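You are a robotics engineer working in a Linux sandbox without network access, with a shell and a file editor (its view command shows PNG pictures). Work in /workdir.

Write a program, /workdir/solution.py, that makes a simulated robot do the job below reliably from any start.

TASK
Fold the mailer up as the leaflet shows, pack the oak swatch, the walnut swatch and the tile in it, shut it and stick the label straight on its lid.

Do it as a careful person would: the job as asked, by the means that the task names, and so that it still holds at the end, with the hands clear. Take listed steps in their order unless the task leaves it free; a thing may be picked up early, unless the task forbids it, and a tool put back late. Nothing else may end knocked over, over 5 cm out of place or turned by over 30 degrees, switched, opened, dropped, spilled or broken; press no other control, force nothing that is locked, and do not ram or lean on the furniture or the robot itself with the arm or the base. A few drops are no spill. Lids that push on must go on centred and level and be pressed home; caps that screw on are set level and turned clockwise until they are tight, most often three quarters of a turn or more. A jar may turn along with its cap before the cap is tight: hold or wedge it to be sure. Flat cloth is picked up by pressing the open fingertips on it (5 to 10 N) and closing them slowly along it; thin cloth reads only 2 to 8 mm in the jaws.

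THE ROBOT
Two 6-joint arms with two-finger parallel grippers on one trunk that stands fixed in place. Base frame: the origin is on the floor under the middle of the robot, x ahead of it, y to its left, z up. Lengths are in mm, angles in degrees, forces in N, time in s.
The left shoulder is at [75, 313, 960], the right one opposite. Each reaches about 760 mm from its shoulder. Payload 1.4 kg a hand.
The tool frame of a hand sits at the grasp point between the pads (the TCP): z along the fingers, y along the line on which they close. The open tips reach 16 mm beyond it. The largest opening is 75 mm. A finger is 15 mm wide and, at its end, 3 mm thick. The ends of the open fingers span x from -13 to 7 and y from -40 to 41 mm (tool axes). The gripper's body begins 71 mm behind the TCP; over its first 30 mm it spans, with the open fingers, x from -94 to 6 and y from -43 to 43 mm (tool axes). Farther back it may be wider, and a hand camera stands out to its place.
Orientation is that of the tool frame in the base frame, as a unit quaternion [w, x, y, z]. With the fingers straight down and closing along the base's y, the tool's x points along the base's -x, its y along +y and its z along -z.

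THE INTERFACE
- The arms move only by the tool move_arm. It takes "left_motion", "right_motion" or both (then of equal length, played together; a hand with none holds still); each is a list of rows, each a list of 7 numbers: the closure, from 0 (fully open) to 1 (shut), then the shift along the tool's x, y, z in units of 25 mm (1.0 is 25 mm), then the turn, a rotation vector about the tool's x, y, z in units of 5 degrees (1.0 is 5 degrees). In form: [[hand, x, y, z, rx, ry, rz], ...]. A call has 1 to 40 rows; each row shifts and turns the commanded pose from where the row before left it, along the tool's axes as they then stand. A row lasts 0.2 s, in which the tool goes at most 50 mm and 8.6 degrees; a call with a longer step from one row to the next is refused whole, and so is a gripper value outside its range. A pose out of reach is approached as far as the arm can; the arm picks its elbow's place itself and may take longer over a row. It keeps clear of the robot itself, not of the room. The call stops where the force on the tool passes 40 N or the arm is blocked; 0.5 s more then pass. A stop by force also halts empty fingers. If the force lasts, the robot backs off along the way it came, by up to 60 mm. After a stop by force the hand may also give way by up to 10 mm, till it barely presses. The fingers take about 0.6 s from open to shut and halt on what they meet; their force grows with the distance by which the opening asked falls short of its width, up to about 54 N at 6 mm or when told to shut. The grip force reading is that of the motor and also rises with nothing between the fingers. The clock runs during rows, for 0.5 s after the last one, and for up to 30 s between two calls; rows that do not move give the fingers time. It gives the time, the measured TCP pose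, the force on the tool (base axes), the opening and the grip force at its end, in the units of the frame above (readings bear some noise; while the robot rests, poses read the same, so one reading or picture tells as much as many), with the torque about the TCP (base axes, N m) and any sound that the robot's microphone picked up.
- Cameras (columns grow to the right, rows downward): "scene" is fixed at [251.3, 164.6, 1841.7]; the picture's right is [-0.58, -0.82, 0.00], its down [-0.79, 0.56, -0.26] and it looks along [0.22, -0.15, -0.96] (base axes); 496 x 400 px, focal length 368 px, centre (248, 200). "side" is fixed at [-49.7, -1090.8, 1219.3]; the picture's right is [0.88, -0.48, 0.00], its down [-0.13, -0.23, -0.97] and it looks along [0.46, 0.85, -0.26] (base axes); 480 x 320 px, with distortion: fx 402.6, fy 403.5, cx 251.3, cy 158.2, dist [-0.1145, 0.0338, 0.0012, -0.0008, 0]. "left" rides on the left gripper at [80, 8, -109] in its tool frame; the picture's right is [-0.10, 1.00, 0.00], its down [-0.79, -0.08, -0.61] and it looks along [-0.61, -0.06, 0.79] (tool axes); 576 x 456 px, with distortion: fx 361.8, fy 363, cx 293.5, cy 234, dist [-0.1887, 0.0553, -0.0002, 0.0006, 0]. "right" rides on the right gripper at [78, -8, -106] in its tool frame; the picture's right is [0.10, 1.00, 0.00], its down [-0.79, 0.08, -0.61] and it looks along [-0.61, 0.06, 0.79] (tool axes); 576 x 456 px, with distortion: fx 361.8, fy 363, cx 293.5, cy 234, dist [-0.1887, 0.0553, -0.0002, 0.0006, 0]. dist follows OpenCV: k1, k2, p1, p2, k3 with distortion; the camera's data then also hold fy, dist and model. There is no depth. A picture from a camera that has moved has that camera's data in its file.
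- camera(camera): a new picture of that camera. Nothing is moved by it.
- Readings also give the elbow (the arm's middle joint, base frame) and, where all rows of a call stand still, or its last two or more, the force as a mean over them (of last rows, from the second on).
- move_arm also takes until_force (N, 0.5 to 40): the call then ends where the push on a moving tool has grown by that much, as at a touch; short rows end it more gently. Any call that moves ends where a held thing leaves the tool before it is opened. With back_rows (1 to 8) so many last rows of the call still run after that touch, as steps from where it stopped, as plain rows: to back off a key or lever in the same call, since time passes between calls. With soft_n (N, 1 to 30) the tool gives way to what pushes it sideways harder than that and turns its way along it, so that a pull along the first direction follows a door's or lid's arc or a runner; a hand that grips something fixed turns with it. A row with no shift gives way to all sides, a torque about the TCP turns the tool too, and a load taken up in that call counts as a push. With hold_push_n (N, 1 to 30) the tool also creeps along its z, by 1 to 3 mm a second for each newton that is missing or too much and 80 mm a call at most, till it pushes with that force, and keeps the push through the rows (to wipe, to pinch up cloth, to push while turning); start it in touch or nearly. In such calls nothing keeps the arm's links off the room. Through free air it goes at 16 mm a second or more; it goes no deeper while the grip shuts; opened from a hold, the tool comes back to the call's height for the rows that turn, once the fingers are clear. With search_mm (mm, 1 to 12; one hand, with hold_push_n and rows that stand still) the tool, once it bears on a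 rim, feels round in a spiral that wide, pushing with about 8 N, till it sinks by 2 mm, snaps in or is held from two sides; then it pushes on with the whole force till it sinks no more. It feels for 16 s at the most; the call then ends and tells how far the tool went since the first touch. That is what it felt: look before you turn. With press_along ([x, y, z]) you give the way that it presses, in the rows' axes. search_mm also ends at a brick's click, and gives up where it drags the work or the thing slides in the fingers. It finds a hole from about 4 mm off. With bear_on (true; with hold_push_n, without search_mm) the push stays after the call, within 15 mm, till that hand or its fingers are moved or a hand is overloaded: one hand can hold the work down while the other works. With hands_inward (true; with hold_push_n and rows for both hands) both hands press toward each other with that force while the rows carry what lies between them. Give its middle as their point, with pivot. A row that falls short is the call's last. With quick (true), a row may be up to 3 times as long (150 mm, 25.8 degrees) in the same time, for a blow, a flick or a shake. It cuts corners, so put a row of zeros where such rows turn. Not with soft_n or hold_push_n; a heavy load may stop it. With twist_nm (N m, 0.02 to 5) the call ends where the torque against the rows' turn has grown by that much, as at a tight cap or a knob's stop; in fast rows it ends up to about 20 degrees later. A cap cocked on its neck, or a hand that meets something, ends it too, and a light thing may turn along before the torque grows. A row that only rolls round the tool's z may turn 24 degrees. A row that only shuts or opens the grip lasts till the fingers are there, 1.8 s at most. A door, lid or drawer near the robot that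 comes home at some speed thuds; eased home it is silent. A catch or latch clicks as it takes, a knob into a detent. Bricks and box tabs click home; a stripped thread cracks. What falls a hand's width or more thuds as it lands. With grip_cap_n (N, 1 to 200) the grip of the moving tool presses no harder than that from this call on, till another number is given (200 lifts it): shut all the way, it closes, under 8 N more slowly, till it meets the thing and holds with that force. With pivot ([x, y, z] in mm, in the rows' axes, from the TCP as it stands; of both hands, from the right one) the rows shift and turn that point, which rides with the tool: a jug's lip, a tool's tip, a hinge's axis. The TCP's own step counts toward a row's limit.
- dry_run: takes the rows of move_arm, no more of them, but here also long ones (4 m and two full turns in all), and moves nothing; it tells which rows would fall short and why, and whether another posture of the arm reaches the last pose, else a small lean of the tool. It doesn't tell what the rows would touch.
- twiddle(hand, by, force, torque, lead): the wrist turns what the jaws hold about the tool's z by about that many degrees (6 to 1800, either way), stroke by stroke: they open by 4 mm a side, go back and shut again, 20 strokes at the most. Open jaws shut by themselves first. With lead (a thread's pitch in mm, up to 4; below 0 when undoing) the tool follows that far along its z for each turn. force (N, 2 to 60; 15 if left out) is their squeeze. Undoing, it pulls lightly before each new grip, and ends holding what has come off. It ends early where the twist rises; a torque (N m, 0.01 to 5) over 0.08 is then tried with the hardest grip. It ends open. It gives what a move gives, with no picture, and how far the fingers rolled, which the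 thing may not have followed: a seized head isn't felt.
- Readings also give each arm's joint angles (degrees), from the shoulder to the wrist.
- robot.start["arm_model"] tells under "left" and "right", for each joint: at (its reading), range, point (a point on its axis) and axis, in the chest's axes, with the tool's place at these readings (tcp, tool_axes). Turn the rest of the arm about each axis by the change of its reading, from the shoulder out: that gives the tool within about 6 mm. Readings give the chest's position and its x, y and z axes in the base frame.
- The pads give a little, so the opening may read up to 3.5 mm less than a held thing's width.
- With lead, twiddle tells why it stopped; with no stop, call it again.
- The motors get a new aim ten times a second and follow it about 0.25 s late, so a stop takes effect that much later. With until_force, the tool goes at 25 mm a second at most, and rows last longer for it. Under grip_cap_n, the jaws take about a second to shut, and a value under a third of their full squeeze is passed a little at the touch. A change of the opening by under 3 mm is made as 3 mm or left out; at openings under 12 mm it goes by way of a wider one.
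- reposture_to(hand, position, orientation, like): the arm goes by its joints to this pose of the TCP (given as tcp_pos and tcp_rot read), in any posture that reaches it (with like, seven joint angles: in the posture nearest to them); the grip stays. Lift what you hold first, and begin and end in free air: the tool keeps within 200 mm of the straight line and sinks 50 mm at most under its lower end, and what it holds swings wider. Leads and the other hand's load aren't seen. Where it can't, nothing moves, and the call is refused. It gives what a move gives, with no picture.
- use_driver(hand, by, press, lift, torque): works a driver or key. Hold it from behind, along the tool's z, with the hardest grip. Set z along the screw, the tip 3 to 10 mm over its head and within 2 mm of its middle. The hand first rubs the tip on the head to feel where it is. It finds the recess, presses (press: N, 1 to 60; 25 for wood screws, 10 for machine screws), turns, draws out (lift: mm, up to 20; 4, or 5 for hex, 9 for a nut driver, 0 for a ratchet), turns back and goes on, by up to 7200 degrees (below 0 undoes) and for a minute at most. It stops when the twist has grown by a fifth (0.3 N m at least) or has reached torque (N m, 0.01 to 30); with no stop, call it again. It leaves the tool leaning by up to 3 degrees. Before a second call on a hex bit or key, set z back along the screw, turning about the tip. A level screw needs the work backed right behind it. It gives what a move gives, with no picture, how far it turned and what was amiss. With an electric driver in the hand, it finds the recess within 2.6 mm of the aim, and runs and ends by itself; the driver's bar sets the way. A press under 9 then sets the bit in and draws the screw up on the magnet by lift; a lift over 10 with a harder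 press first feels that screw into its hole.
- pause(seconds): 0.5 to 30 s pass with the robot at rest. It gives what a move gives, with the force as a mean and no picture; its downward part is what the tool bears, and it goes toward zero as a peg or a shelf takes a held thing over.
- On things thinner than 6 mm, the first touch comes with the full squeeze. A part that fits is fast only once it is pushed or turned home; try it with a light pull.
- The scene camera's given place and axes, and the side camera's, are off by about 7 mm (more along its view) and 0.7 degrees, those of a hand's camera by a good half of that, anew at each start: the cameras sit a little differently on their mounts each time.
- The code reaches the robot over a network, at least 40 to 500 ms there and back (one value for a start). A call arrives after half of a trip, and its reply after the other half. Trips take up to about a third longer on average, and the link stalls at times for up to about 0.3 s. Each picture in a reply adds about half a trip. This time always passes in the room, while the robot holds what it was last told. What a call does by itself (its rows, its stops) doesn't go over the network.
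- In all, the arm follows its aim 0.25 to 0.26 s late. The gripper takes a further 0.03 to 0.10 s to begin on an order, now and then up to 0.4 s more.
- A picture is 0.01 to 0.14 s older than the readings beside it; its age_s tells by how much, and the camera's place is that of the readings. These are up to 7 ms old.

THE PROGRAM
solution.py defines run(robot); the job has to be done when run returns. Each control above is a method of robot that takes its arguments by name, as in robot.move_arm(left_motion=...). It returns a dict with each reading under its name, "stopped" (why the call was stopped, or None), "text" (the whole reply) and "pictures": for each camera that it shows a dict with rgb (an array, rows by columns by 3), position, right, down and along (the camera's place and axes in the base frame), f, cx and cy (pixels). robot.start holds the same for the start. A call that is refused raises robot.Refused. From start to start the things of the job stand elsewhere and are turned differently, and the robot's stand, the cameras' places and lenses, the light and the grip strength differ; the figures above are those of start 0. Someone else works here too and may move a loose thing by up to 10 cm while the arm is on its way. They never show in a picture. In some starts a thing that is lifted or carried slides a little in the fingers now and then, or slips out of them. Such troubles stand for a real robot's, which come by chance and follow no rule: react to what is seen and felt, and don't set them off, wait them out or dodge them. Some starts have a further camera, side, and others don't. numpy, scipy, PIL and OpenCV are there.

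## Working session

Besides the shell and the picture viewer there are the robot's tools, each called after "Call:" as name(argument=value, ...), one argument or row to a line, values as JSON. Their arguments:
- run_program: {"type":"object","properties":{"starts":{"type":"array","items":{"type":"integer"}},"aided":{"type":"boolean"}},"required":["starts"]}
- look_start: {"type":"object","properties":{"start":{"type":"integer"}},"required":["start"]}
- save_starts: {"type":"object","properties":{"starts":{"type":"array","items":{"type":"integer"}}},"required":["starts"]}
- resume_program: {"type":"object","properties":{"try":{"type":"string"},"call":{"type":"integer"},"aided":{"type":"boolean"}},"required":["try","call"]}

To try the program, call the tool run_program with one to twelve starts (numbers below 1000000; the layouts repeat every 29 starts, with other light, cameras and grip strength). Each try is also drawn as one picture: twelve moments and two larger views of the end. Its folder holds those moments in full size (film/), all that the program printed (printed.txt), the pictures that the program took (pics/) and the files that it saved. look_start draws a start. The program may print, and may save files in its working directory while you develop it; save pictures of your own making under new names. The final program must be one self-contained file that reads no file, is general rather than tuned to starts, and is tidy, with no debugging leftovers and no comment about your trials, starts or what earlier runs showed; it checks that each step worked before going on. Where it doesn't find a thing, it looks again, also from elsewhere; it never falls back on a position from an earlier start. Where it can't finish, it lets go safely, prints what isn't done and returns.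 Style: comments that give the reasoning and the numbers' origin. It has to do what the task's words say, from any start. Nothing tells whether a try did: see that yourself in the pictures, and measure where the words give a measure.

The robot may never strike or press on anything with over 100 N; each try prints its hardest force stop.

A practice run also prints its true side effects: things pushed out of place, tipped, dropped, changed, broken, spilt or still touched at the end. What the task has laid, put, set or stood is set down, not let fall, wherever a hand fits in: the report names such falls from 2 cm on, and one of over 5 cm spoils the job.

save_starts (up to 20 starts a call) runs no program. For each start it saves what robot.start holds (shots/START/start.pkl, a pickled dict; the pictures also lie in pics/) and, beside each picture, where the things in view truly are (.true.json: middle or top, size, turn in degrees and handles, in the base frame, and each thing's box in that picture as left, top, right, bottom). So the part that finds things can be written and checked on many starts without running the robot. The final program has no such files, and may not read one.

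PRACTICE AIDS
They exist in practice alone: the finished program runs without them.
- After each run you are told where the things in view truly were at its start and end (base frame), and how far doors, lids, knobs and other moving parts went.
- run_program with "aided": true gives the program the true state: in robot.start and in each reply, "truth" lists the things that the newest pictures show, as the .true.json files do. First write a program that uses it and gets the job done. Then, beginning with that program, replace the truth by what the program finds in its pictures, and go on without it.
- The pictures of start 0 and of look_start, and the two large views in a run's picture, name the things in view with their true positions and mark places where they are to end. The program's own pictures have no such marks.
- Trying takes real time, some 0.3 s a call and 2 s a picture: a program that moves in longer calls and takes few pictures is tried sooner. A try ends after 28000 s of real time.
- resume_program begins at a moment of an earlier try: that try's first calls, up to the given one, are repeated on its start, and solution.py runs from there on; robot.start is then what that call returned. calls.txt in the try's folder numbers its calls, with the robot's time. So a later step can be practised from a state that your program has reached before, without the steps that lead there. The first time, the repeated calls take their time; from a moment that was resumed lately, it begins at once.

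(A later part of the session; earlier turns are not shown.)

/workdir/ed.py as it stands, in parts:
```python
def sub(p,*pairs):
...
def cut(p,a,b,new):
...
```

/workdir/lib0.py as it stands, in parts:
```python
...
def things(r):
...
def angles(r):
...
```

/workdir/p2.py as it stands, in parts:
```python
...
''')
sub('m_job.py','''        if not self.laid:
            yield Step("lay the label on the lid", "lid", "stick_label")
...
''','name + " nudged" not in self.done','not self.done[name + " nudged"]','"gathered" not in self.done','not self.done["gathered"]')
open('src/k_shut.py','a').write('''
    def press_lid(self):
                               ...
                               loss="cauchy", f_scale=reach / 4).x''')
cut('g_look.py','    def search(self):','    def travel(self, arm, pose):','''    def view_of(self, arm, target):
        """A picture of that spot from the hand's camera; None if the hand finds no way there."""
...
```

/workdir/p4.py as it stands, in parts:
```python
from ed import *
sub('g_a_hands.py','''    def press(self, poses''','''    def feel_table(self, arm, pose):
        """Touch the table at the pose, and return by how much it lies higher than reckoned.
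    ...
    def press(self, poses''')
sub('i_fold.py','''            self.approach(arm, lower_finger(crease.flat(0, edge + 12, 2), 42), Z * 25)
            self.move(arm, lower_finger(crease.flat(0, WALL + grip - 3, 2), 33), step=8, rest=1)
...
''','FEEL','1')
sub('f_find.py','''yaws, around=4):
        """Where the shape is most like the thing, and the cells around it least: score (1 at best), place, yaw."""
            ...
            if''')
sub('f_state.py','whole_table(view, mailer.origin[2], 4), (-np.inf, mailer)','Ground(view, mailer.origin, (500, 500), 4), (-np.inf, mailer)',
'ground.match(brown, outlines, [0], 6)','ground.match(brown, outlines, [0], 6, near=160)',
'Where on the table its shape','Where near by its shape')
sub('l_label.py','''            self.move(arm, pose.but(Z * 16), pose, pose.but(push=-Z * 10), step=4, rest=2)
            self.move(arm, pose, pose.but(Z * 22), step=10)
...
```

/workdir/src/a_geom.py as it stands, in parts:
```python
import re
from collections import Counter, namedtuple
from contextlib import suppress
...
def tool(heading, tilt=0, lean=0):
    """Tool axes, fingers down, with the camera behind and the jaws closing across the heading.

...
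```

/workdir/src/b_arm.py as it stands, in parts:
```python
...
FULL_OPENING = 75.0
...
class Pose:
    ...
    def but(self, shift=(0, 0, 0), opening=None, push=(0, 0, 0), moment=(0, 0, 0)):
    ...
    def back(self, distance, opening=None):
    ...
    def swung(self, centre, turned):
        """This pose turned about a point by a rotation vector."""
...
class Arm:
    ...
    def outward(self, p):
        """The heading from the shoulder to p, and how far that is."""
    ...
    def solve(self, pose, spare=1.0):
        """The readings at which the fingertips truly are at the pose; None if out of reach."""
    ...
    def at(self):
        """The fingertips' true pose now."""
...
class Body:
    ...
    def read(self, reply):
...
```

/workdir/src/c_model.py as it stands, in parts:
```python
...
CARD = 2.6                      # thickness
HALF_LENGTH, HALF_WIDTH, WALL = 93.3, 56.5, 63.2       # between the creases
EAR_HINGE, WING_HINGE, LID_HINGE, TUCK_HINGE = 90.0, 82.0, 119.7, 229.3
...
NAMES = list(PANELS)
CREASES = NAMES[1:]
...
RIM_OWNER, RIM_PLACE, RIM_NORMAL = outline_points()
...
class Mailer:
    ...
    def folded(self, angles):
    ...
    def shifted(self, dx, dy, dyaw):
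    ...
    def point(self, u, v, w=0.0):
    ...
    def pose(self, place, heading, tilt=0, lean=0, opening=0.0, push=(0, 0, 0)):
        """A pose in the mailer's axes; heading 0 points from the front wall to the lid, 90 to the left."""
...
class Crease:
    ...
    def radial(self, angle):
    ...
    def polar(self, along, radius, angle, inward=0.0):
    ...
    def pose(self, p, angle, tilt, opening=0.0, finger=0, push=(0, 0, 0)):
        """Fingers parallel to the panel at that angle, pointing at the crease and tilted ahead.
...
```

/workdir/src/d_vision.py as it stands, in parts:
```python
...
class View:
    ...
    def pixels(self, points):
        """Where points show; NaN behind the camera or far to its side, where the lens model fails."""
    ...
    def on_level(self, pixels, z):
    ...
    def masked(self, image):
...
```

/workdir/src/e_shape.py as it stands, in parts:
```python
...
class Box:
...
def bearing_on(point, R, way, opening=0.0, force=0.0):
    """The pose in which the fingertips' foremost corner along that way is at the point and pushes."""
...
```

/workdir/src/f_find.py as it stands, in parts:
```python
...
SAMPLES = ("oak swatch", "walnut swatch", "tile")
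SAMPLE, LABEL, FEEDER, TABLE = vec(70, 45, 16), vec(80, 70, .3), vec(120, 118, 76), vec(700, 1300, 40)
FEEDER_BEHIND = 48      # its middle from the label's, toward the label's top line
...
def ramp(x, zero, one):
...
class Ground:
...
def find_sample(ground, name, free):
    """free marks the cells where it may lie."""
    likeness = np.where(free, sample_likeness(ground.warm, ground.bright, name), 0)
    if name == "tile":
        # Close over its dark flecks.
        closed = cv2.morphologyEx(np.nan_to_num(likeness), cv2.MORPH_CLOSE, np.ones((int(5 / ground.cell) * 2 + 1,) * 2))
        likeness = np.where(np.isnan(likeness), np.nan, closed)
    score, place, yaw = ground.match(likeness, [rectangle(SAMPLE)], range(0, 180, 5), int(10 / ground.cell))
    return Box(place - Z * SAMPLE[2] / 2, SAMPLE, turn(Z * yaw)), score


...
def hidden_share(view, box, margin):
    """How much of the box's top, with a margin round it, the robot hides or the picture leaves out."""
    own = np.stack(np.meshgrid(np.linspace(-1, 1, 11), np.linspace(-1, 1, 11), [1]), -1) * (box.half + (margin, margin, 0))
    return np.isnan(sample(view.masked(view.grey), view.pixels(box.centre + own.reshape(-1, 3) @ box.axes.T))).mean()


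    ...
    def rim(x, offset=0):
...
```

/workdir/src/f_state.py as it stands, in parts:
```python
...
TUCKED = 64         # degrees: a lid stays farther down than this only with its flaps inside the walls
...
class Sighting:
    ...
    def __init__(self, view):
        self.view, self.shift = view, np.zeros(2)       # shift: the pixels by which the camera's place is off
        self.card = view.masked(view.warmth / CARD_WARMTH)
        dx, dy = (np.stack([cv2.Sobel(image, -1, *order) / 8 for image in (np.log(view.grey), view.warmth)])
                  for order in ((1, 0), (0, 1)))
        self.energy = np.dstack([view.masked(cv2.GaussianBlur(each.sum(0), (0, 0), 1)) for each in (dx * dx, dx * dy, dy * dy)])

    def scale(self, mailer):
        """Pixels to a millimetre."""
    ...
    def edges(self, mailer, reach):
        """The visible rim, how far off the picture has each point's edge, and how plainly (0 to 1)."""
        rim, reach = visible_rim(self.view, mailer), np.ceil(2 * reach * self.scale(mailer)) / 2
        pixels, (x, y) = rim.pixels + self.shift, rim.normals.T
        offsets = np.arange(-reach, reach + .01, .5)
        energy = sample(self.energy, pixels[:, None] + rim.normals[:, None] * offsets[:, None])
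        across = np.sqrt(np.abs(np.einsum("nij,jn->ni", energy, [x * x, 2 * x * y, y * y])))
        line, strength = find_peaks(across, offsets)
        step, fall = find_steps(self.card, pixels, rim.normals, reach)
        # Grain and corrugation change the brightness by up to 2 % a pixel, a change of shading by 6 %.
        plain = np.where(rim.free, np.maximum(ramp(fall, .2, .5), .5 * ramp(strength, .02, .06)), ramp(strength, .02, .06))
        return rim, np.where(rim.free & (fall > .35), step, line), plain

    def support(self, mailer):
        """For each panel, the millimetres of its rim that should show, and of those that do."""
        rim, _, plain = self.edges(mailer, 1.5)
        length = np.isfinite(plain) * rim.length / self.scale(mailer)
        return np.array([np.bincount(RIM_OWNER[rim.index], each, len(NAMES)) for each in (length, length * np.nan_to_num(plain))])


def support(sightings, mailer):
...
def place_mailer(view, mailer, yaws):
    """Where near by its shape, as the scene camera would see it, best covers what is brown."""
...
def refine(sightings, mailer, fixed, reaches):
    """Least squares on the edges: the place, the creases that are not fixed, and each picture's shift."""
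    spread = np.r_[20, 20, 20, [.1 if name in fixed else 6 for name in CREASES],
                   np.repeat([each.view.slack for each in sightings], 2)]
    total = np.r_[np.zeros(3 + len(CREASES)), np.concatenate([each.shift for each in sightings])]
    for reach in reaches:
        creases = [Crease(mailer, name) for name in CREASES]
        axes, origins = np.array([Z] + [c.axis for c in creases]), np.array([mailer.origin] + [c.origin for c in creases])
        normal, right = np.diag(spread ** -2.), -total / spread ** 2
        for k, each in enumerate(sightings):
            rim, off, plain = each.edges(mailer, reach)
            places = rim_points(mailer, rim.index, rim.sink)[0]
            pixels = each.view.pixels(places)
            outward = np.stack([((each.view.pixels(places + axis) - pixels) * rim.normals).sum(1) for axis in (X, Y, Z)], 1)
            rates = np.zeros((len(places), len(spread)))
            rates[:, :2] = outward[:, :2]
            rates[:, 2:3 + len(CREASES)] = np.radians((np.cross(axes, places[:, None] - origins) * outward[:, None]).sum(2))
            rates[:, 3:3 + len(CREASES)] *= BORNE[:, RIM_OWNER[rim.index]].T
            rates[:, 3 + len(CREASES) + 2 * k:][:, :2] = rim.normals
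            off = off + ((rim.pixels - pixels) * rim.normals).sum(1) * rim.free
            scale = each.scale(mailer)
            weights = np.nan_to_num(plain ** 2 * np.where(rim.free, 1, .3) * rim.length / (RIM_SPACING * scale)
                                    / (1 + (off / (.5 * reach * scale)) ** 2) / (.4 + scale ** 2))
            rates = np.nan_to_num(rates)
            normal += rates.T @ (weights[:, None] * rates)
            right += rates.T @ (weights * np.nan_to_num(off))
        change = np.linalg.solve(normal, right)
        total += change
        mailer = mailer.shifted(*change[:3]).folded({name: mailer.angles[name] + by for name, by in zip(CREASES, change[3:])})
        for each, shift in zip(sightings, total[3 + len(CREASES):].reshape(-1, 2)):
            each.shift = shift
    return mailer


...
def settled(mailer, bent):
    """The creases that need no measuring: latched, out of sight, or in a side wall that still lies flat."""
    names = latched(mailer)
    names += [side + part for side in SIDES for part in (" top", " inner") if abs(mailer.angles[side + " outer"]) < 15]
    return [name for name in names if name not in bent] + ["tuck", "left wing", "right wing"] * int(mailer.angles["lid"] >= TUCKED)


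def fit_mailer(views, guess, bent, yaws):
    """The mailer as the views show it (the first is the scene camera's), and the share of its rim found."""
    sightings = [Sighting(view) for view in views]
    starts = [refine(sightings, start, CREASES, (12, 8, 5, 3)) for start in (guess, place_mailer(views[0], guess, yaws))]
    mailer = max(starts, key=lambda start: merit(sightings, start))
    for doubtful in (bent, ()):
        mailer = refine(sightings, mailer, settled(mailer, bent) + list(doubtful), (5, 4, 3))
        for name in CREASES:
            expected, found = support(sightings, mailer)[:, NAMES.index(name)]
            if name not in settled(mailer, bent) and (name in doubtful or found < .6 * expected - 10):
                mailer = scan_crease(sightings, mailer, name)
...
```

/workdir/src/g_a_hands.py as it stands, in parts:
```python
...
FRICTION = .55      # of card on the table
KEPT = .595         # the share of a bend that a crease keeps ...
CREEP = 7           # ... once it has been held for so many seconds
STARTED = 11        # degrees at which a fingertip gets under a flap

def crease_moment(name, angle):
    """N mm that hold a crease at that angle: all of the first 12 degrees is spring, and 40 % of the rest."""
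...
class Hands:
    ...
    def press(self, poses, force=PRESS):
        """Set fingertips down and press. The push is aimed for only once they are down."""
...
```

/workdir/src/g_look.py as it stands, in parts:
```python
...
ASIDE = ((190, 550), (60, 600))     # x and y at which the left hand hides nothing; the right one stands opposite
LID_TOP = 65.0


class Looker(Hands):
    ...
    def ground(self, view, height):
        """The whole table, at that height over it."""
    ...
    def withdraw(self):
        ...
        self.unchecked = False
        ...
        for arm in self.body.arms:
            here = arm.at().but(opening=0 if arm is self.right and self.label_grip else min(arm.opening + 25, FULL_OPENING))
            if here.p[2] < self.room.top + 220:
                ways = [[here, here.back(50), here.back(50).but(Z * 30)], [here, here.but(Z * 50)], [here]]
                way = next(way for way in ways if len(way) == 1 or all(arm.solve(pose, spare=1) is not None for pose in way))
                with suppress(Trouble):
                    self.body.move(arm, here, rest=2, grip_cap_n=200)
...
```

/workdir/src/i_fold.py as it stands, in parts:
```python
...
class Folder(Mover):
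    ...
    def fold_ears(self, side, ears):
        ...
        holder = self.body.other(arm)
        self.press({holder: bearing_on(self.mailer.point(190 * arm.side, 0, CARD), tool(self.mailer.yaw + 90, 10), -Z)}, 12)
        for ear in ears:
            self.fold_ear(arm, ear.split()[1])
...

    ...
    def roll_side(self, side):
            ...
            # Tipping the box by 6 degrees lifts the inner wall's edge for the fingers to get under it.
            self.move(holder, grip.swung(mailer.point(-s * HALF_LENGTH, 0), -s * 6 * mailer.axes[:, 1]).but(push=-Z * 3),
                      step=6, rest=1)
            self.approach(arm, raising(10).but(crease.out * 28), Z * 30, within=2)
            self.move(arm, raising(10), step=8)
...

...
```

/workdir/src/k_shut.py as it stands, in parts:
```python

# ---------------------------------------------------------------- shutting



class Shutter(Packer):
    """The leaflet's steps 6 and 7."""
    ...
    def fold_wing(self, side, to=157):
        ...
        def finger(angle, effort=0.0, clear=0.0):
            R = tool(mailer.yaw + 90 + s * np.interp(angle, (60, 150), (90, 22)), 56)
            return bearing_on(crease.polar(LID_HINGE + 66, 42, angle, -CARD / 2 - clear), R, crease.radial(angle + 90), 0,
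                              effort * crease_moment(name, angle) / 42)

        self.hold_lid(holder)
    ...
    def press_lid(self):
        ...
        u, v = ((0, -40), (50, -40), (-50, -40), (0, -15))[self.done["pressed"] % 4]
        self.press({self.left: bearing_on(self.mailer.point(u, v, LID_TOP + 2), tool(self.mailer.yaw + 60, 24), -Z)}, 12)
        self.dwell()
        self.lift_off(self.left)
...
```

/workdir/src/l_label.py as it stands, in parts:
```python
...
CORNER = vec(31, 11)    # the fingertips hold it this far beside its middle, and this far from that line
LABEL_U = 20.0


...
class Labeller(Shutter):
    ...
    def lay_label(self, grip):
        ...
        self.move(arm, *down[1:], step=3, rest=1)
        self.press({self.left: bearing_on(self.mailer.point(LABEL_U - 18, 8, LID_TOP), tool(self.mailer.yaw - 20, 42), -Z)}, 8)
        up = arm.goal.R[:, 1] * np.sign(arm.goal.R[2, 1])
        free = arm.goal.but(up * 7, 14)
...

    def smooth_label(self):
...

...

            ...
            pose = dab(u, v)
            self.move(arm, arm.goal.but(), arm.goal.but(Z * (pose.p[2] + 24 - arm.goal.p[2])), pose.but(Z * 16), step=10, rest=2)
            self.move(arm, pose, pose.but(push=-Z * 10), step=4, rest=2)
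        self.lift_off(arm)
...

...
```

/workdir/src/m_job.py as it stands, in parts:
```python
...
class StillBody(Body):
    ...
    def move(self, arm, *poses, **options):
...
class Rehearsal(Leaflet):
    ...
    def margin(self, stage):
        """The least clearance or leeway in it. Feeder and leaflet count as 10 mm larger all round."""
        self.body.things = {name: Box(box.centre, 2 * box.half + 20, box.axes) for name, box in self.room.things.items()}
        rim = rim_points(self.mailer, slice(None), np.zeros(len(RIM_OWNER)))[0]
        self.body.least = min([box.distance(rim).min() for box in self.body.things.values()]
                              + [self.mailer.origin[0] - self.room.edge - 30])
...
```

```bash
cd /workdir; python3 - <<'E'
from ed import *
sub('f_find.py',
'''        closed = cv2.morphologyEx(np.nan_to_num(likeness), cv2.MORPH_CLOSE, np.ones((int(5 / ground.cell) * 2 + 1,) * 2))
''','''        fleck = np.ones((int(5 / ground.cell) * 2 + 1,) * 2)
        closed = cv2.morphologyEx(np.nan_to_num(likeness), cv2.MORPH_CLOSE, fleck)
''',
'''    own = np.stack(np.meshgrid(np.linspace(-1, 1, 11), np.linspace(-1, 1, 11), [1]), -1) * (box.half + (margin, margin, 0))
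''','''    across = np.linspace(-1, 1, 11)
    own = np.stack(np.meshgrid(across, across, [1]), -1) * (box.half + (margin, margin, 0))
''')
sub('f_state.py',
'''        self.energy = np.dstack([view.masked(cv2.GaussianBlur(each.sum(0), (0, 0), 1)) for each in (dx * dx, dx * dy, dy * dy)])
''','''        self.energy = np.dstack([view.masked(cv2.GaussianBlur(each.sum(0), (0, 0), 1))
                                 for each in (dx * dx, dx * dy, dy * dy)])
''',
'''        plain = np.where(rim.free, np.maximum(ramp(fall, .2, .5), .5 * ramp(strength, .02, .06)), ramp(strength, .02, .06))
''','''        shaded = ramp(strength, .02, .06)
        plain = np.where(rim.free, np.maximum(ramp(fall, .2, .5), .5 * shaded), shaded)
''',
'''        return np.array([np.bincount(RIM_OWNER[rim.index], each, len(NAMES)) for each in (length, length * np.nan_to_num(plain))])
''','''        return np.array([np.bincount(RIM_OWNER[rim.index], each, len(NAMES))
                         for each in (length, length * np.nan_to_num(plain))])
''',
'''        axes, origins = np.array([Z] + [c.axis for c in creases]), np.array([mailer.origin] + [c.origin for c in creases])
''','''        axes = np.array([Z] + [crease.axis for crease in creases])
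        origins = np.array([mailer.origin] + [crease.origin for crease in creases])
''',
'''            outward = np.stack([((each.view.pixels(places + axis) - pixels) * rim.normals).sum(1) for axis in (X, Y, Z)], 1)
''','''            outward = np.stack([((each.view.pixels(places + axis) - pixels) * rim.normals).sum(1)
                                for axis in (X, Y, Z)], 1)
''',
'''            rates[:, 2:3 + len(CREASES)] = np.radians((np.cross(axes, places[:, None] - origins) * outward[:, None]).sum(2))
''','''            swinging = np.cross(axes, places[:, None] - origins)
            rates[:, 2:3 + len(CREASES)] = np.radians((swinging * outward[:, None]).sum(2))
''',
'''        mailer = mailer.shifted(*change[:3]).folded({name: mailer.angles[name] + by for name, by in zip(CREASES, change[3:])})
''','''        angles = {name: mailer.angles[name] + by for name, by in zip(CREASES, change[3:])}
        mailer = mailer.shifted(*change[:3]).folded(angles)
''',
'''    return [name for name in names if name not in bent] + ["tuck", "left wing", "right wing"] * int(mailer.angles["lid"] >= TUCKED)
''','''    inside = ["tuck", "left wing", "right wing"] if mailer.angles["lid"] >= TUCKED else []
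    return [name for name in names if name not in bent] + inside
''',
'''    starts = [refine(sightings, start, CREASES, (12, 8, 5, 3)) for start in (guess, place_mailer(views[0], guess, yaws))]
''','''    starts = [refine(sightings, start, CREASES, (12, 8, 5, 3))
              for start in (guess, place_mailer(views[0], guess, yaws))]
''')
sub('g_look.py',
'''            here = arm.at().but(opening=0 if arm is self.right and self.label_grip else min(arm.opening + 25, FULL_OPENING))
''','''            keeps_label = arm is self.right and self.label_grip
            here = arm.at().but(opening=0 if keeps_label else min(arm.opening + 25, FULL_OPENING))
''',
'''                ways = [[here, here.back(50), here.back(50).but(Z * 30)], [here, here.but(Z * 50)], [here]]
                way = next(way for way in ways if len(way) == 1 or all(arm.solve(pose, spare=1) is not None for pose in way))
''','''                ways = [[here, here.back(50), here.back(50).but(Z * 30)], [here, here.but(Z * 50)]]
                way = next((way for way in ways if all(arm.solve(pose) is not None for pose in way)), [here])
''')
sub('i_fold.py',
'''        self.press({holder: bearing_on(self.mailer.point(190 * arm.side, 0, CARD), tool(self.mailer.yaw + 90, 10), -Z)}, 12)
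''','''        spot = self.mailer.point(190 * arm.side, 0, CARD)
        self.press({holder: bearing_on(spot, tool(self.mailer.yaw + 90, 10), -Z)}, 12)
''',
'''            self.move(holder, grip.swung(mailer.point(-s * HALF_LENGTH, 0), -s * 6 * mailer.axes[:, 1]).but(push=-Z * 3),
                      step=6, rest=1)
''','''            tipped = grip.swung(mailer.point(-s * HALF_LENGTH, 0), -s * 6 * mailer.axes[:, 1])
            self.move(holder, tipped.but(push=-Z * 3), step=6, rest=1)
''')
sub('k_shut.py','shutting\n\n\n\n','shutting\n\n\n',
'''            return bearing_on(crease.polar(LID_HINGE + 66, 42, angle, -CARD / 2 - clear), R, crease.radial(angle + 90), 0,
                              effort * crease_moment(name, angle) / 42)
''','''            spot = crease.polar(LID_HINGE + 66, 42, angle, -CARD / 2 - clear)
            return bearing_on(spot, R, crease.radial(angle + 90), 0, effort * crease_moment(name, angle) / 42)
''',
'''        self.press({self.left: bearing_on(self.mailer.point(u, v, LID_TOP + 2), tool(self.mailer.yaw + 60, 24), -Z)}, 12)
''','''        spot = self.mailer.point(u, v, LID_TOP + 2)
        self.press({self.left: bearing_on(spot, tool(self.mailer.yaw + 60, 24), -Z)}, 12)
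''')
sub('l_label.py',
'''        self.press({self.left: bearing_on(self.mailer.point(LABEL_U - 18, 8, LID_TOP), tool(self.mailer.yaw - 20, 42), -Z)}, 8)
''','''        spot = self.mailer.point(LABEL_U - 18, 8, LID_TOP)
        self.press({self.left: bearing_on(spot, tool(self.mailer.yaw - 20, 42), -Z)}, 8)
''',
'''            self.move(arm, arm.goal.but(), arm.goal.but(Z * (pose.p[2] + 24 - arm.goal.p[2])), pose.but(Z * 16), step=10, rest=2)
''','''            risen = arm.goal.but(Z * (pose.p[2] + 24 - arm.goal.p[2]))
            self.move(arm, arm.goal.but(), risen, pose.but(Z * 16), step=10, rest=2)
''')
sub('m_job.py',
'''        self.body.things = {name: Box(box.centre, 2 * box.half + 20, box.axes) for name, box in self.room.things.items()}
''','''        self.body.things = {name: Box(box.centre, 2 * box.half + 20, box.axes)
                            for name, box in self.room.things.items()}
''')
E
awk 'length>120{print FILENAME": "FNR": "length}' src/[a-w]_*.py; cat src/[a-w]_*.py > /tmp/clean.py; python3 -m pyflakes /tmp/clean.py 2>&1 | head; python3 - <<'E'
import ast,re
s=open('/tmp/clean.py').read(); t=ast.parse(s)
names=set()
for n in ast.walk(t):
    if isinstance(n,(ast.FunctionDef,ast.ClassDef)): names.add(n.name)
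for n in t.body:
    if isinstance(n,ast.Assign):
        for x in ast.walk(n.targets[0]):
            if isinstance(x,ast.Name): names.add(x.id)
    if isinstance(n,(ast.Import,ast.ImportFrom)):
        for a in n.names: names.add(a.asname or a.name)
for n in sorted(names):
    if len(re.findall(r'\b'+n+r'\b',s))<2: print('unused',n)
# unused locals and attributes
for f in ast.walk(t):
    if isinstance(f,ast.FunctionDef):
        st={x.id for x in ast.walk(f) if isinstance(x,ast.Name) and isinstance(x.ctx,ast.Store)}|{a.arg for a in f.args.args}
        ld={x.id for x in ast.walk(f) if isinstance(x,ast.Name) and isinstance(x.ctx,ast.Load)}
        u=st-ld-{'_','self'}
        if u: print(f.name,u)
st={x.attr for x in ast.walk(t) if isinstance(x,ast.Attribute) and isinstance(x.ctx,ast.Store)}; ld={x.attr for x in ast.walk(t) if isinstance(x,ast.Attribute) and isinstance(x.ctx,ast.Load)}
print(st-ld)
E
cat src/d_vision.py
```

```text
python3.13: No module named pyflakes
unused on_level
pause {'seconds'}
label_slip {'slope', 'grip'}
set()

# ---------------------------------------------------------------- pictures


class View:
    """A picture with its camera's lens and place."""

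    def __init__(self, data):
        self.rgb = np.asarray(data["rgb"])
        self.focal = vec(data["f"], data.get("fy", data["f"]))
        self.centre = vec(data["cx"], data["cy"])
        self.dist = np.array(data.get("dist", np.zeros(5)), float)
        u, _, vt = np.linalg.svd(np.array([data["right"], data["down"], data["along"]], float).T)
        self.eye, self.axes = np.array(data["position"], float), u @ vt
        self.doubt = vec(8, 8, 12, .8, .8, .8)      # of the place and turn of the camera
        self.slack = .2                             # pixels by which it is still off once it is calibrated
        soft = cv2.GaussianBlur(self.rgb.astype(np.float32), (0, 0), .7) + 2
        self.light, self.grey = soft.max(2), soft.mean(2)
        # Card is brown and the table blue-grey; this ratio tells them apart in sun and shade alike.
        self.warmth = (soft[..., 0] - soft[..., 2]) / (soft[..., 0] + soft[..., 2])
        self.yellow = (soft[..., 1] - soft[..., 2]) / (soft[..., 1] + soft[..., 2])
        self.hidden = np.zeros(self.light.shape, bool)

    def nudged(self, change):
        other = object.__new__(View)
        other.__dict__.update(self.__dict__, eye=self.eye + change[:3], axes=turn(change[3:6]) @ self.axes)
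        return other

    def pixels(self, points):
        """Where points show; NaN behind the camera or far to its side, where the lens model fails."""
        local = (np.asarray(points, float) - self.eye) @ self.axes
        flat = local[..., :2] / np.maximum(local[..., 2:], 1e-6)
        flat[(np.abs(flat) > 1.5).any(-1)] = np.nan
        x, y = flat[..., 0], flat[..., 1]
        k1, k2, p1, p2, k3 = self.dist
        r = x * x + y * y
        bend = 1 + r * (k1 + r * (k2 + r * k3))
        return self.centre + self.focal * np.stack([x * bend + 2 * p1 * x * y + p2 * (r + 2 * x * x),
                                                    y * bend + p1 * (r + 2 * y * y) + 2 * p2 * x * y], -1)

    def rays(self, pixels):
        seen = ((np.asarray(pixels, float) - self.centre) / self.focal).reshape(-1, 1, 2)
        if not len(seen):
            return np.zeros((0, 3))
        flat = cv2.undistortPointsIter(seen, np.eye(3), self.dist, None, None, (3, 20, 1e-8))[:, 0]
        return np.c_[flat, np.ones(len(flat))] @ self.axes.T

    def on_level(self, pixels, z):
        rays = self.rays(pixels)
        return self.eye + rays * (z - self.eye[2]) / rays[:, 2:]

    def masked(self, image):
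        return np.where(self.hidden, np.nan, image).astype(np.float32)

    def hide(self, balls, margin):
        """Mark what these balls cover."""
        mask, far = self.hidden.astype(np.uint8), (balls[:, :3] - self.eye) @ self.axes[:, 2]
        for pixel, radius in zip(self.pixels(balls[:, :3]), (balls[:, 3] + margin) * self.focal[0] / far):
            if np.isfinite(pixel).all():
                cv2.circle(mask, np.round(pixel).astype(int).tolist(), int(radius) + 1, 1, -1)
        self.hidden = mask > 0

    def hide_black(self):
        """Mark the black hands: broad, dark and without colour."""
        dark = (self.light < .45 * np.percentile(self.light, 75)) & (self.warmth < .14)
        dark = cv2.morphologyEx(dark.astype(np.uint8), cv2.MORPH_OPEN, np.ones((5, 5)))
        self.hidden |= cv2.dilate(dark, np.ones((7, 7))) > 0


def sample(image, pixels):
    """The image between its pixels; NaN outside of it."""
    where = np.nan_to_num(pixels, nan=-9).astype(np.float32)
    shape = where.shape[:-1]
    where = where.reshape(-1, shape[-1], 2)
    if not where.size:
        return np.zeros(shape + image.shape[2:], np.float32)
    values = cv2.remap(image, where[..., 0], where[..., 1], cv2.INTER_LINEAR,
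                       borderMode=cv2.BORDER_CONSTANT, borderValue=(np.nan,) * 3)
    return values.reshape(shape + image.shape[2:])


def rim_points(mailer, chosen, sink):
    """Room places and outward directions of rim points, sink mm off the card's middle plane."""
    R, t = mailer.frames()
    owner = RIM_OWNER[chosen]
    places = RIM_PLACE[chosen] + np.outer(sink, Z)
    return np.einsum("nij,nj->ni", R[owner], places) + t[owner], np.einsum("nij,nj->ni", R[owner], RIM_NORMAL[chosen])


Rim = namedtuple("Rim", "index sink pixels normals length free")


def visible_rim(view, mailer):
    """The rim points at which the picture should show an edge, with the outward direction there and the
    pixels of edge that each stands for. Free ones stand out against what is not card."""
    R, t = mailer.frames()
    places, outward = rim_points(mailer, slice(None), np.zeros(len(RIM_OWNER)))
    faces, to_eye = R[RIM_OWNER, :, 2], view.eye - places
    # A cut edge turned toward the camera is dark, and reads as half card; else the near face bounds it.
    sink = np.where((to_eye * outward).sum(1) > 0, 0, np.sign((to_eye * faces).sum(1)) * CARD / 2)
    places = places + faces * sink[:, None]
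    pixels = view.pixels(places)
    along = view.pixels(places + np.cross(faces, outward)) - pixels
    length = np.linalg.norm(along, axis=1)
    normals = along[:, ::-1] * (1, -1) / np.maximum(length, 1e-9)[:, None]
    normals *= np.sign(((view.pixels(places + outward) - pixels) * normals).sum(1, keepdims=True))
    size = vec(*view.light.shape[::-1])
    i = np.flatnonzero((np.abs(pixels - size / 2) < size / 2 + 40).all(1) & np.isfinite(normals).all(1))
    distance = np.linalg.norm(to_eye[i], axis=1)
    gap = np.maximum(2.0, 3.0 * view.focal[0] / distance)[:, None]
    probes = view.rays(np.concatenate([pixels[i] + k * gap * normals[i] for k in (-1, 1, 2)]))
    met, far = (each.reshape(4, -1) for each in mailer.hit(view.eye, np.vstack([probes, -to_eye[i]])))
    free = (met[0] >= 0) & (met[1] < 0) & (met[2] < 0)
    flush = (np.abs(R[:, :, 2] @ R[:, :, 2].T) > .9)[RIM_OWNER[i], met[:2]] & (met[:2] >= 0)
    flush &= np.abs(((to_eye[i] + t[met[:2]] - view.eye) * R[met[:2], :, 2]).sum(2)) < 6
    shown = free | ~flush.all(0) & ((1 - far[3]) * distance < 3)
    i = i[shown]
    return Rim(i, sink[i] * free[shown], pixels[i], normals[i], RIM_SPACING * length[i], free[shown])


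def free_rim(view, mailer):
    rim = visible_rim(view, mailer)
    return [each[rim.free] for each in rim[:4]]


def find_peaks(profiles, offsets):
    """The offset about which each profile is highest, and its height; NaN if part of it is not seen."""
    whole, profiles = np.isfinite(profiles).all(1), np.nan_to_num(profiles)
    near = np.abs(offsets - offsets[profiles.argmax(1), None]) < 3
    weights = np.clip(profiles - .7 * profiles.max(1, keepdims=True), 0, None) * near
    return (weights * offsets).sum(1) / (weights.sum(1) + 1e-9), np.where(whole, profiles.max(1), np.nan)


def find_steps(image, pixels, normals, reach):
    """How far along each normal the image falls most steeply, and by how much."""
    offsets = np.arange(-reach - 2, reach + 2.01, .5)
    profile = sample(image, pixels[:, None] + normals[:, None] * offsets[:, None])
    return find_peaks((profile[:, :-8] + profile[:, 2:-6] - profile[:, 6:-2] - profile[:, 8:]) / 2, offsets[4:-4])


CARD_WARMTH = 0.3       # above the table's


def card_edges(view, mailer, reach):
    """Rim points matched to the picture, and the share of those in sight that found an edge."""
    chosen, sink, pixels, normals = free_rim(view, mailer)
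    offsets, falls = find_steps(view.masked(view.warmth / CARD_WARMTH), pixels, normals, reach)
    good = np.nan_to_num(falls) > .35
    found = (pixels + offsets[:, None] * normals)[good]
    return (chosen[good], sink[good], found, normals[good]), good.sum() / max(np.isfinite(falls).sum(), 1)


def edge_errors(view, mailer, edges):
    chosen, sink, found, normals = edges
    return np.nan_to_num(((view.pixels(rim_points(mailer, chosen, sink)[0]) - found) * normals).sum(1), nan=30)


def fit_flat(view, mailer):
    """The flat blank's place in one view."""
    for reach in (6, 4, 3, 2):
        edges, _ = card_edges(view, mailer, reach)
        mailer = mailer.shifted(*least_squares(
            lambda x: np.r_[edge_errors(view, mailer.shifted(*x), edges), x / 30], np.zeros(3), loss="cauchy",
            f_scale=reach / 4).x)
    return mailer


def sight_blank(view, mailer, doubt):
    """Fit a camera's place to the flat blank: the change that puts it right, and how well that is known."""
    _, _, pixels, normals = free_rim(view, mailer)
    if len(pixels) < 40:
        return None
    # Up to 6 degrees and 20 mm of error shift the picture by some 60 pixels: find that shift first.
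    image = view.masked(np.clip(view.warmth / CARD_WARMTH, -.2, 1))
    shifts = np.stack(np.meshgrid(*[np.arange(-66, 67, 3)] * 2), -1).reshape(-1, 1, 2)
    contrast = sample(image, pixels - 5 * normals + shifts) - sample(image, pixels + 5 * normals + shifts)
    dx, dy = shifts[np.nansum(contrast, 1).argmax(), 0]
    change = np.r_[0, 0, 0, np.degrees(view.axes @ (dy, -dx, 0) / view.focal[0])]
    for reach in (14, 10, 7, 5, 3, 3):
        edges, share = card_edges(view.nudged(change), mailer, reach)
        if len(edges[0]) < 40:
            return None
        fit = least_squares(lambda x: np.r_[edge_errors(view.nudged(x), mailer, edges), x / doubt],
                            change, loss="cauchy", f_scale=reach / 5, max_nfev=12)
        change = fit.x
    if share < .6 or np.median(np.abs(fit.fun)) > .7:
        return None
    return change, np.linalg.inv(fit.jac.T @ fit.jac)


FINGER_CORNERS = np.array([[6.5, -39, 15.5], [6.5, 39, 15.5]])      # topmost in a hand camera's picture


def finger_pixels(light, guesses):
    """The tops of the two open black fingers in a picture that is light around them, or None."""
    found = []
    for guess in guesses:
        left, top = np.round(guess).astype(int) - 32
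        patch = cv2.resize(light[top:top + 72, left:left + 64], None, fx=4, fy=4, interpolation=cv2.INTER_CUBIC)
        black, behind = np.percentile(patch, 3), np.median(patch[:32])
        labels = cv2.connectedComponents((patch < (black + behind) / 2).astype(np.uint8))[1]
        if behind < 1.6 * black or not labels[-1].any():
            return None
        rows, columns = np.nonzero(labels == np.bincount(labels[-1][labels[-1] > 0]).argmax())
        if rows.min() < 8:
            return None
        crown = (rows >= rows.min() + 6) & (rows < rows.min() + 12)
        found.append((left, top) + (vec(columns[crown].mean(), rows.min()) + .5) / 4 - .5)
    return np.array(found)


class HandView(View):
    """A picture from a hand, placed by what is known of that arm's errors."""

    def __init__(self, data, arm):
        super().__init__(data)
        p, R = arm.read_pose
        self.arm, self.q, self.torques = arm, arm.q.copy(), arm.weight_torques(arm.q)
        self.mount = R.T @ (self.eye - p), R.T @ self.axes
        self.eye, self.axes = self.placed(arm.error)
        self.doubt, self.slack = vec(1.2, 1.2, 1.2, .2, .2, .2), 1.5
        self.hide_black()

    def mounted(self, error):
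        return self.mount[0] + error[21:24], turn(error[18:21]) @ self.mount[1]

    def placed(self, error, q=None):
        p, R = self.arm.truly(self.q, error, self.torques) if q is None else self.arm.truly(q, error)
        eye, axes = self.mounted(error)
        return p + R @ eye, R @ axes

    def foreseen(self, q):
        """The camera as it will stand at those joint readings."""
        view = self.nudged(np.zeros(6))
        view.eye, view.axes = self.placed(self.arm.error, q)
        return view

    def own_fingers(self, error):
        """The pixels at which the open fingers' corners should show."""
        view = self.nudged(np.zeros(6))
        view.eye, view.axes = self.mounted(error)
        return view.pixels(FINGER_CORNERS)


def calibrate(sightings, fingers, mailer):
    """Fit both arms' errors and the blank's place to the sightings; returns the blank."""
    arms = list(fingers)
    weights = []
    for view, seen, spread in sightings:
        # The joints' play isn't modelled: it leaves about a millimetre and 0.2 degrees in each sighting.
        weights.append(np.linalg.cholesky(np.linalg.inv(spread + np.diag(view.doubt ** 2))).T)

    def misses(x):
        errors = {arm: x[4 + 24 * i:28 + 24 * i] for i, arm in enumerate(arms)}
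        swivel, out = turn(Z * x[3]), []
        for (view, seen, _), weight in zip(sightings, weights):
            eye, axes = view.placed(errors[view.arm])
            eye = mailer.origin + swivel.T @ (eye - mailer.origin - x[:3])
            out.append(weight @ np.r_[eye - seen.eye, rotvec(swivel.T @ axes @ seen.axes.T)])
        for arm, (view, pixels) in fingers.items():
            out += [(errors[arm] - ERROR_USUAL) / ERROR_SPREAD, (view.own_fingers(errors[arm]) - pixels).ravel() / .7]
        return np.concatenate(out + [x[:4] / 100])

    start = np.concatenate([np.zeros(4)] + [arm.error for arm in arms])
    fit = least_squares(misses, start, loss="soft_l1", f_scale=2, x_scale="jac", max_nfev=25)
    for i, arm in enumerate(arms):
        arm.error = fit.x[4 + 24 * i:28 + 24 * i]
    return Mailer(mailer.origin + fit.x[:3], mailer.yaw + fit.x[3], mailer.angles)
```

```bash
cd /workdir; python3 - <<'E'
from ed import *
cut('d_vision.py','    def on_level(','    def masked(','')
sub('a_geom.py','import re\n','''"""Folds a die-cut mailer, packs three samples in it, shuts it and labels it.

The readings of these soft arms are off by millimetres and degrees, so the program first calibrates
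both of them on the flat blank. From then on it fits a model of the mailer, crease by crease, to the
pictures of three cameras, does the first step of the leaflet that the mailer still lacks, and looks
again. So each step is checked before the next begins, and one that has failed is simply due again.
"""

import re
''')
sub('g_a_hands.py','''KEPT = .595         # the share of a bend that a crease keeps ...
CREEP = 7           # ... once it has been held for so many seconds
''','''KEPT = .595         # the share of a bend that a crease keeps (so 148 degrees leave it at 88) ...
CREEP = 7           # ... once it has been held for so many seconds
''')
sub('f_find.py','''SAMPLE, LABEL, FEEDER, TABLE =''','''# The things' sizes: length, width and height.
SAMPLE, LABEL, FEEDER, TABLE =''')
sub('l_label.py','LABEL_U = 20.0\n','LABEL_U = 20.0          # the leaflet shows its middle this far to the right of the lid\'s\n')
sub('g_look.py','LID_TOP = 65.0\n','LID_TOP = 65.0                      # the shut lid\'s top over the table: the walls\' height and the card\n')
E
cat src/e_shape.py
```

```text
# ---------------------------------------------------------------- room for the hands

# A finger's sections from its tip up, measured in side views: tool z, its back in x, its thickness.
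FINGER = ((16, -8, 3), (3, -18, 6), (-10, -28, 9), (-19, -37, 13), (-28, -47, 19), (-37, -66, 26),
          (-45, -94, 33), (-58, -94, 33))
# The hand as balls (x, y, z, radius) in tool axes: the shut fingers; the body, wrist and camera.
FINGER_BALLS = np.array([(x, side * (y + 1e-6), z, 0) for z, back, thick in FINGER for side in (-1, 1)
                         for x in np.linspace(back, 7, 2 + int((7 - back) / 12))
                         for y in np.linspace(0, thick, 2 + int(thick / 12))])
BODY_BALLS = np.array([(x, y, -72, 12) for x in np.linspace(-84, -4, 6) for y in np.linspace(-42, 42, 6)]
                      + [(-CRANK, 0, z, 31) for z in range(-95, -200, -20)] + [(-80, y, -92, 14) for y in (-16, 16)]
                      + [(x, 0, -120, 5) for x in range(-10, 80, 10)] + [(90, y, -117, 19) for y in (-8, 8)], float)
ELBOW_BENT = 28     # a straighter arm reads small torques as large forces, and is stopped


def finger_points(opening):
    """Points on both fingers, from the middle between their tips, in tool axes."""
    return FINGER_BALLS[:, :3] - TIP + np.outer(np.sign(FINGER_BALLS[:, 1]), Y) * max(opening, 0) / 2


def arm_balls(arm, q, opening):
    """Fingers, hand, wrist and forearm as balls in the room."""
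    read, _, points, axes = arm.chain(q)
    p, R = arm.truly(q)
    points = points + p - read
    motor = [[*(points[4] + arm.side * axes[4] * d), 38] for d in (0, 20, 40, 58)]
    links = [[*(points[3] + (other - points[3]) * t), 40]
             for other, steps in ((points[4], (.5,)), (points[2], (0, .15, .3, .45, .6, .8, 1))) for t in steps]
    return np.vstack([np.c_[p + (finger_points(opening) + TIP) @ R.T, FINGER_BALLS[:, 3]],
                      np.c_[p + BODY_BALLS[:, :3] @ R.T, BODY_BALLS[:, 3]], motor, links])


def whole_arm(arm):
    """The arm as it stands, as balls, with its upper arm."""
    shoulder, elbow = arm.chain(arm.q)[2][1:3]
    return np.vstack([arm_balls(arm, arm.q, arm.opening),
                      [[*(shoulder + (elbow - shoulder) * t), 60] for t in np.linspace(0, 1, 8)]])


def ball_gap(a, b):
    """The least distance between two sets of balls."""
    square = (a[:, :3] ** 2).sum(1)[:, None] + (b[:, :3] ** 2).sum(1) - 2 * a[:, :3] @ b[:, :3].T
    return float((np.sqrt(np.maximum(square, 0)) - a[:, 3:] - b[:, 3]).min())


class Box:
    def __init__(self, centre, size, axes=np.eye(3)):
        self.centre, self.half, self.axes = np.array(centre, float), np.array(size, float) / 2, axes

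    @property
    def yaw(self):
        return bearing(self.axes[:, 0])

    def distance(self, points):
        """From the box's surface; below zero inside."""
        beyond = np.abs((points - self.centre) @ self.axes) - self.half
        return np.linalg.norm(np.maximum(beyond, 0), axis=-1) + np.minimum(beyond.max(-1), 0)

    def gap(self, balls):
        return float((self.distance(balls[:, :3]) - balls[:, 3]).min())


# The beam that the arms stand on, 20 mm larger all round: the robot keeps clear of it by its own readings.
BEAM = Box((30, 0, 803), (280, 920, 104))


class Sheet:
    """One of the mailer's panels where it stands."""

    BEYOND = [cv2.distanceTransform((PANEL_MAP != i).astype(np.uint8), cv2.DIST_L2, 5) for i in range(len(NAMES))]

    def __init__(self, index, axes, shift):
        self.beyond, self.axes, self.shift = self.BEYOND[index], axes, shift

    def gap(self, balls):
        u, v, w = ((balls[:, :3] - self.shift) @ self.axes + (240.5, 130.5, 0)).T
        column, row = np.clip(u, 0, 479), np.clip(v, 0, 439)
        aside = self.beyond[row.astype(int), column.astype(int)] + np.hypot(u - column, v - row)
        return float((np.hypot(aside, w) - CARD / 2 - balls[:, 3]).min())


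def sheets(mailer):
    return {name: Sheet(i, R, t) for i, (name, R, t) in enumerate(zip(NAMES, *mailer.frames()))}


class Room:
    """What the hands have to keep clear of, and ways round it."""

    def __init__(self, body):
        self.body = body
        self.table = None       # a Box
        self.things = {}        # name: Box of the feeder, the leaflet and the samples
        self.mailer = None

    @property
    def top(self):
        return self.table.centre[2] + self.table.half[2]

    @property
    def edge(self):
        return self.table.centre[0] - self.table.half[0]

    def obstacles(self, mailer=None):
        mailer = mailer or self.mailer
        return {"table": self.table} | self.things | (sheets(mailer) if mailer else {})

    def other_balls(self, arm, pose=None):
        """The other arm as it stands, or as it would at the pose."""
        other = self.body.other(arm)
        q = other.solve(pose, spare=-3) if pose else other.q
        return arm_balls(other, q, (pose or other).opening)

    @staticmethod
    def clearance(arm, q, opening, boxes, other, touching=()):
        """The arm's least distance from anything; its fingers may touch what touching names."""
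        balls = arm_balls(arm, q, opening)
        gaps = [BEAM.gap(balls[:-6]) + 8, ball_gap(balls, other) - 5]
        gaps += [box.gap(balls[len(FINGER_BALLS) * (name in touching):]) for name, box in boxes.items()]
        return min(gaps)

    def margin(self, arm, poses, touching=(), beside=None, boxes=None):
        """The least clearance over the poses; a degree of a joint's leeway counts as 4 mm."""
        boxes = self.obstacles() if boxes is None else boxes
        other, least = self.other_balls(arm, beside), np.inf
        for pose in poses:
            q = arm.solve(pose, spare=0)
            if q is None:
                return -np.inf
            aim = q + arm.yielding(q, pose)
            least = min(least, 4 * arm.leeway(q), 4 * arm.leeway(aim), min(q[2], aim[2]) - ELBOW_BENT,
                        self.clearance(arm, q, pose.opening, boxes, other, touching))
            if pose.push.any():
                least = min(least, self.clearance(arm, aim, pose.opening, {}, other))
        return least

    def way_clearance(self, arm, poses, boxes, other, enough):
        """The least clearance on a swing through the poses, leaving out its very ends."""
        q, way = arm.q, []
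        for pose in poses:
            aim = arm.solve(pose, spare=1 if pose is poses[-1] else 5)
            if aim is None:
                return -np.inf
            way += [(a, pose.opening) for a in self.body.between(arm, q, aim, step=22, angle=10)]
            q = aim
        least = np.inf
        for q, opening in way[:-1]:
            least = min(least, self.clearance(arm, q, max(opening, arm.opening), boxes, other))
            if least < enough:
                break
        return least

    def travel(self, arm, pose, least=3, ample=22):
        """Swing through free air to the pose, by the first way that is well clear or else the clearest."""
        boxes, other, here = self.obstacles(), self.other_balls(arm), arm.at().but(opening=arm.goal.opening)

        def raised(end, height):
            """Above that end of the way; drawn in toward the shoulder where it would be out of reach."""
            inward = unit((arm.shoulder - end.p) * (1, 1, 0))
            for drawn in (0, 20, 40, 70):
                over = end.but(Z * max(height - end.p[2], 0) + inward * drawn)
                q = arm.solve(over, spare=5)
                if q is not None and q[2] > ELBOW_BENT:
                    break
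            return over

        ways = [[pose]] + [[raised(here, height), raised(pose, height), pose]
                           for height in self.top + vec(70, 120, 170, 230)]
        for leaving in (raised(here, self.top + 120), raised(here, self.top + 200), here.but(Y * 100 * arm.side),
                        here.back(60)):
            ways += [[leaving, *between, raised(pose, self.top + height), pose] for height in (120, 200)
                     for between in ([], [arm.home().but(opening=pose.opening)])]
        # By the joints the tips go along an arc; more stations keep them near the straight lines.
        ways += [[a.toward(b, t).but(opening=pose.opening) for a, b in zip([here] + way, way) for t in (.3, .6, 1)]
                 for way in ways]
        least = min(least, self.clearance(arm, arm.q, arm.opening, boxes, other) - 2)
        best, chosen = least, None
        for way in ways:
            clearance = self.way_clearance(arm, way, boxes, other, best)
            if clearance > best + 2 * bool(chosen):
                best, chosen = clearance, way
            if best >= ample:
                break
        if not chosen:
            raise Trouble("no free way for the %s hand" % arm.name)
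        if not self.body.swing(arm, *chosen, rest=1):
            raise Trouble("the %s hand met something on its way" % arm.name)


def bearing_on(point, R, way, opening=0.0, force=0.0):
    """The pose in which the fingertips' foremost corner along that way is at the point and pushes."""
    corners = finger_points(opening)[FINGER_BALLS[:, 2] == TIP[2]] @ R.T
    ahead = corners @ way
    corner = corners[ahead > ahead.max() - .3].mean(0)
    return Pose(point - corner, R, opening, force * way, np.cross(corner, force * way))
```

View /workdir/runs/090_start105/film.png

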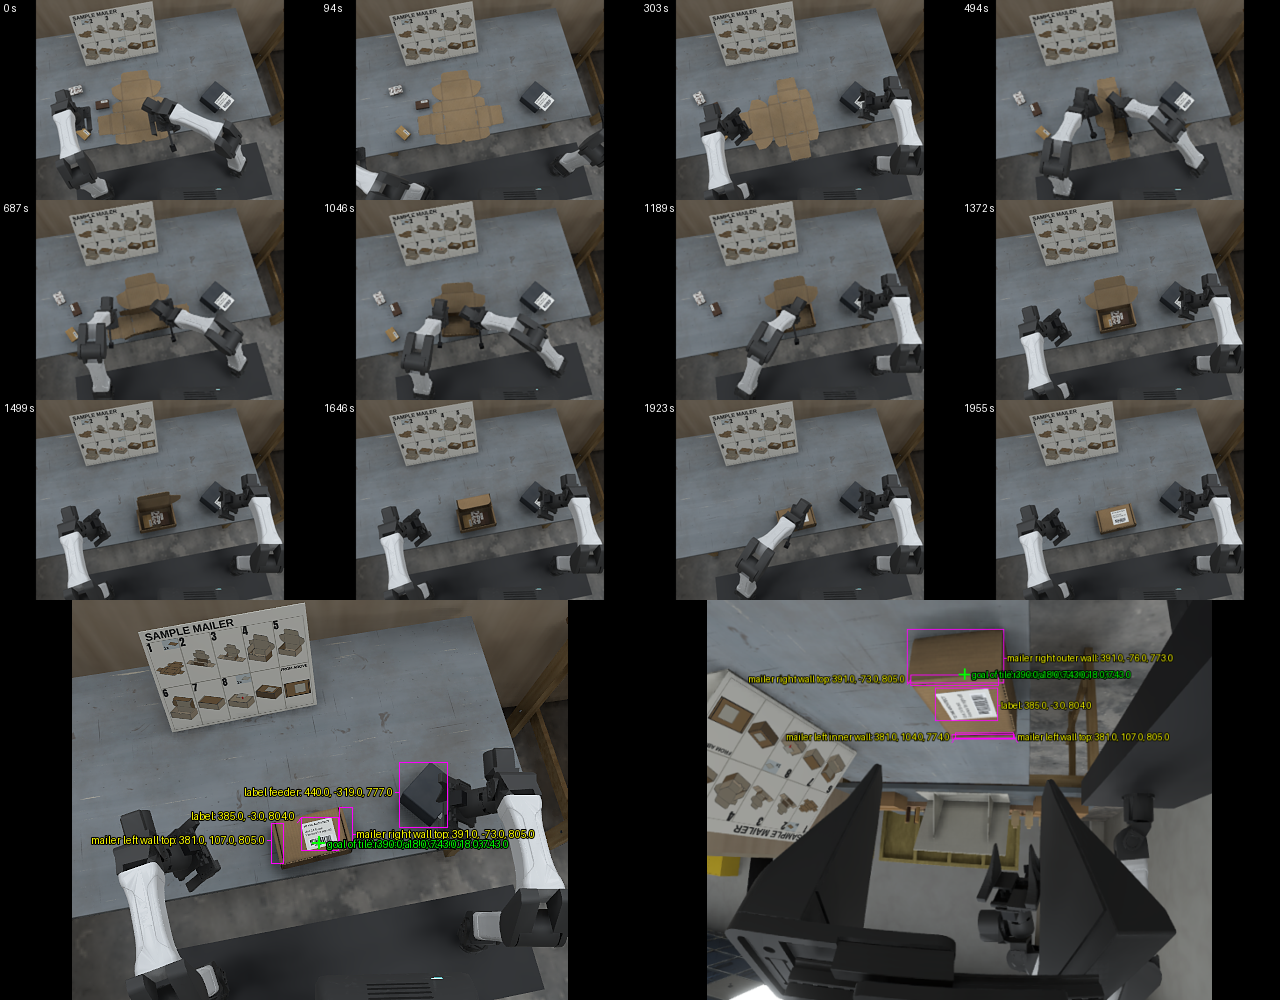

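```bash
cd /workdir; cat > clean.sh <<'E'
#!/bin/bash
cd /workdir; cat src/[a-w]_*.py > solution.py; python3 -c "import runpy;runpy.run_path('solution.py')" && wc -l solution.py && md5sum solution.py
E
chmod +x clean.sh; ./clean.sh; ls runs | sed 's/.*start//' | sort -n | uniq | tr '\n' ' '
```

```text
2898 solution.py
734ca081348728c636a0a5cd2adcd032  solution.py
0 1 2 3 4 5 6 7 8 9 10 11 12 13 14 15 16 17 18 19 20 21 22 23 24 25 26 27 28 29 30 31 32 34 57 59 62 65 71 75 100 101 102 103 104 105 106 107 108 109 
```

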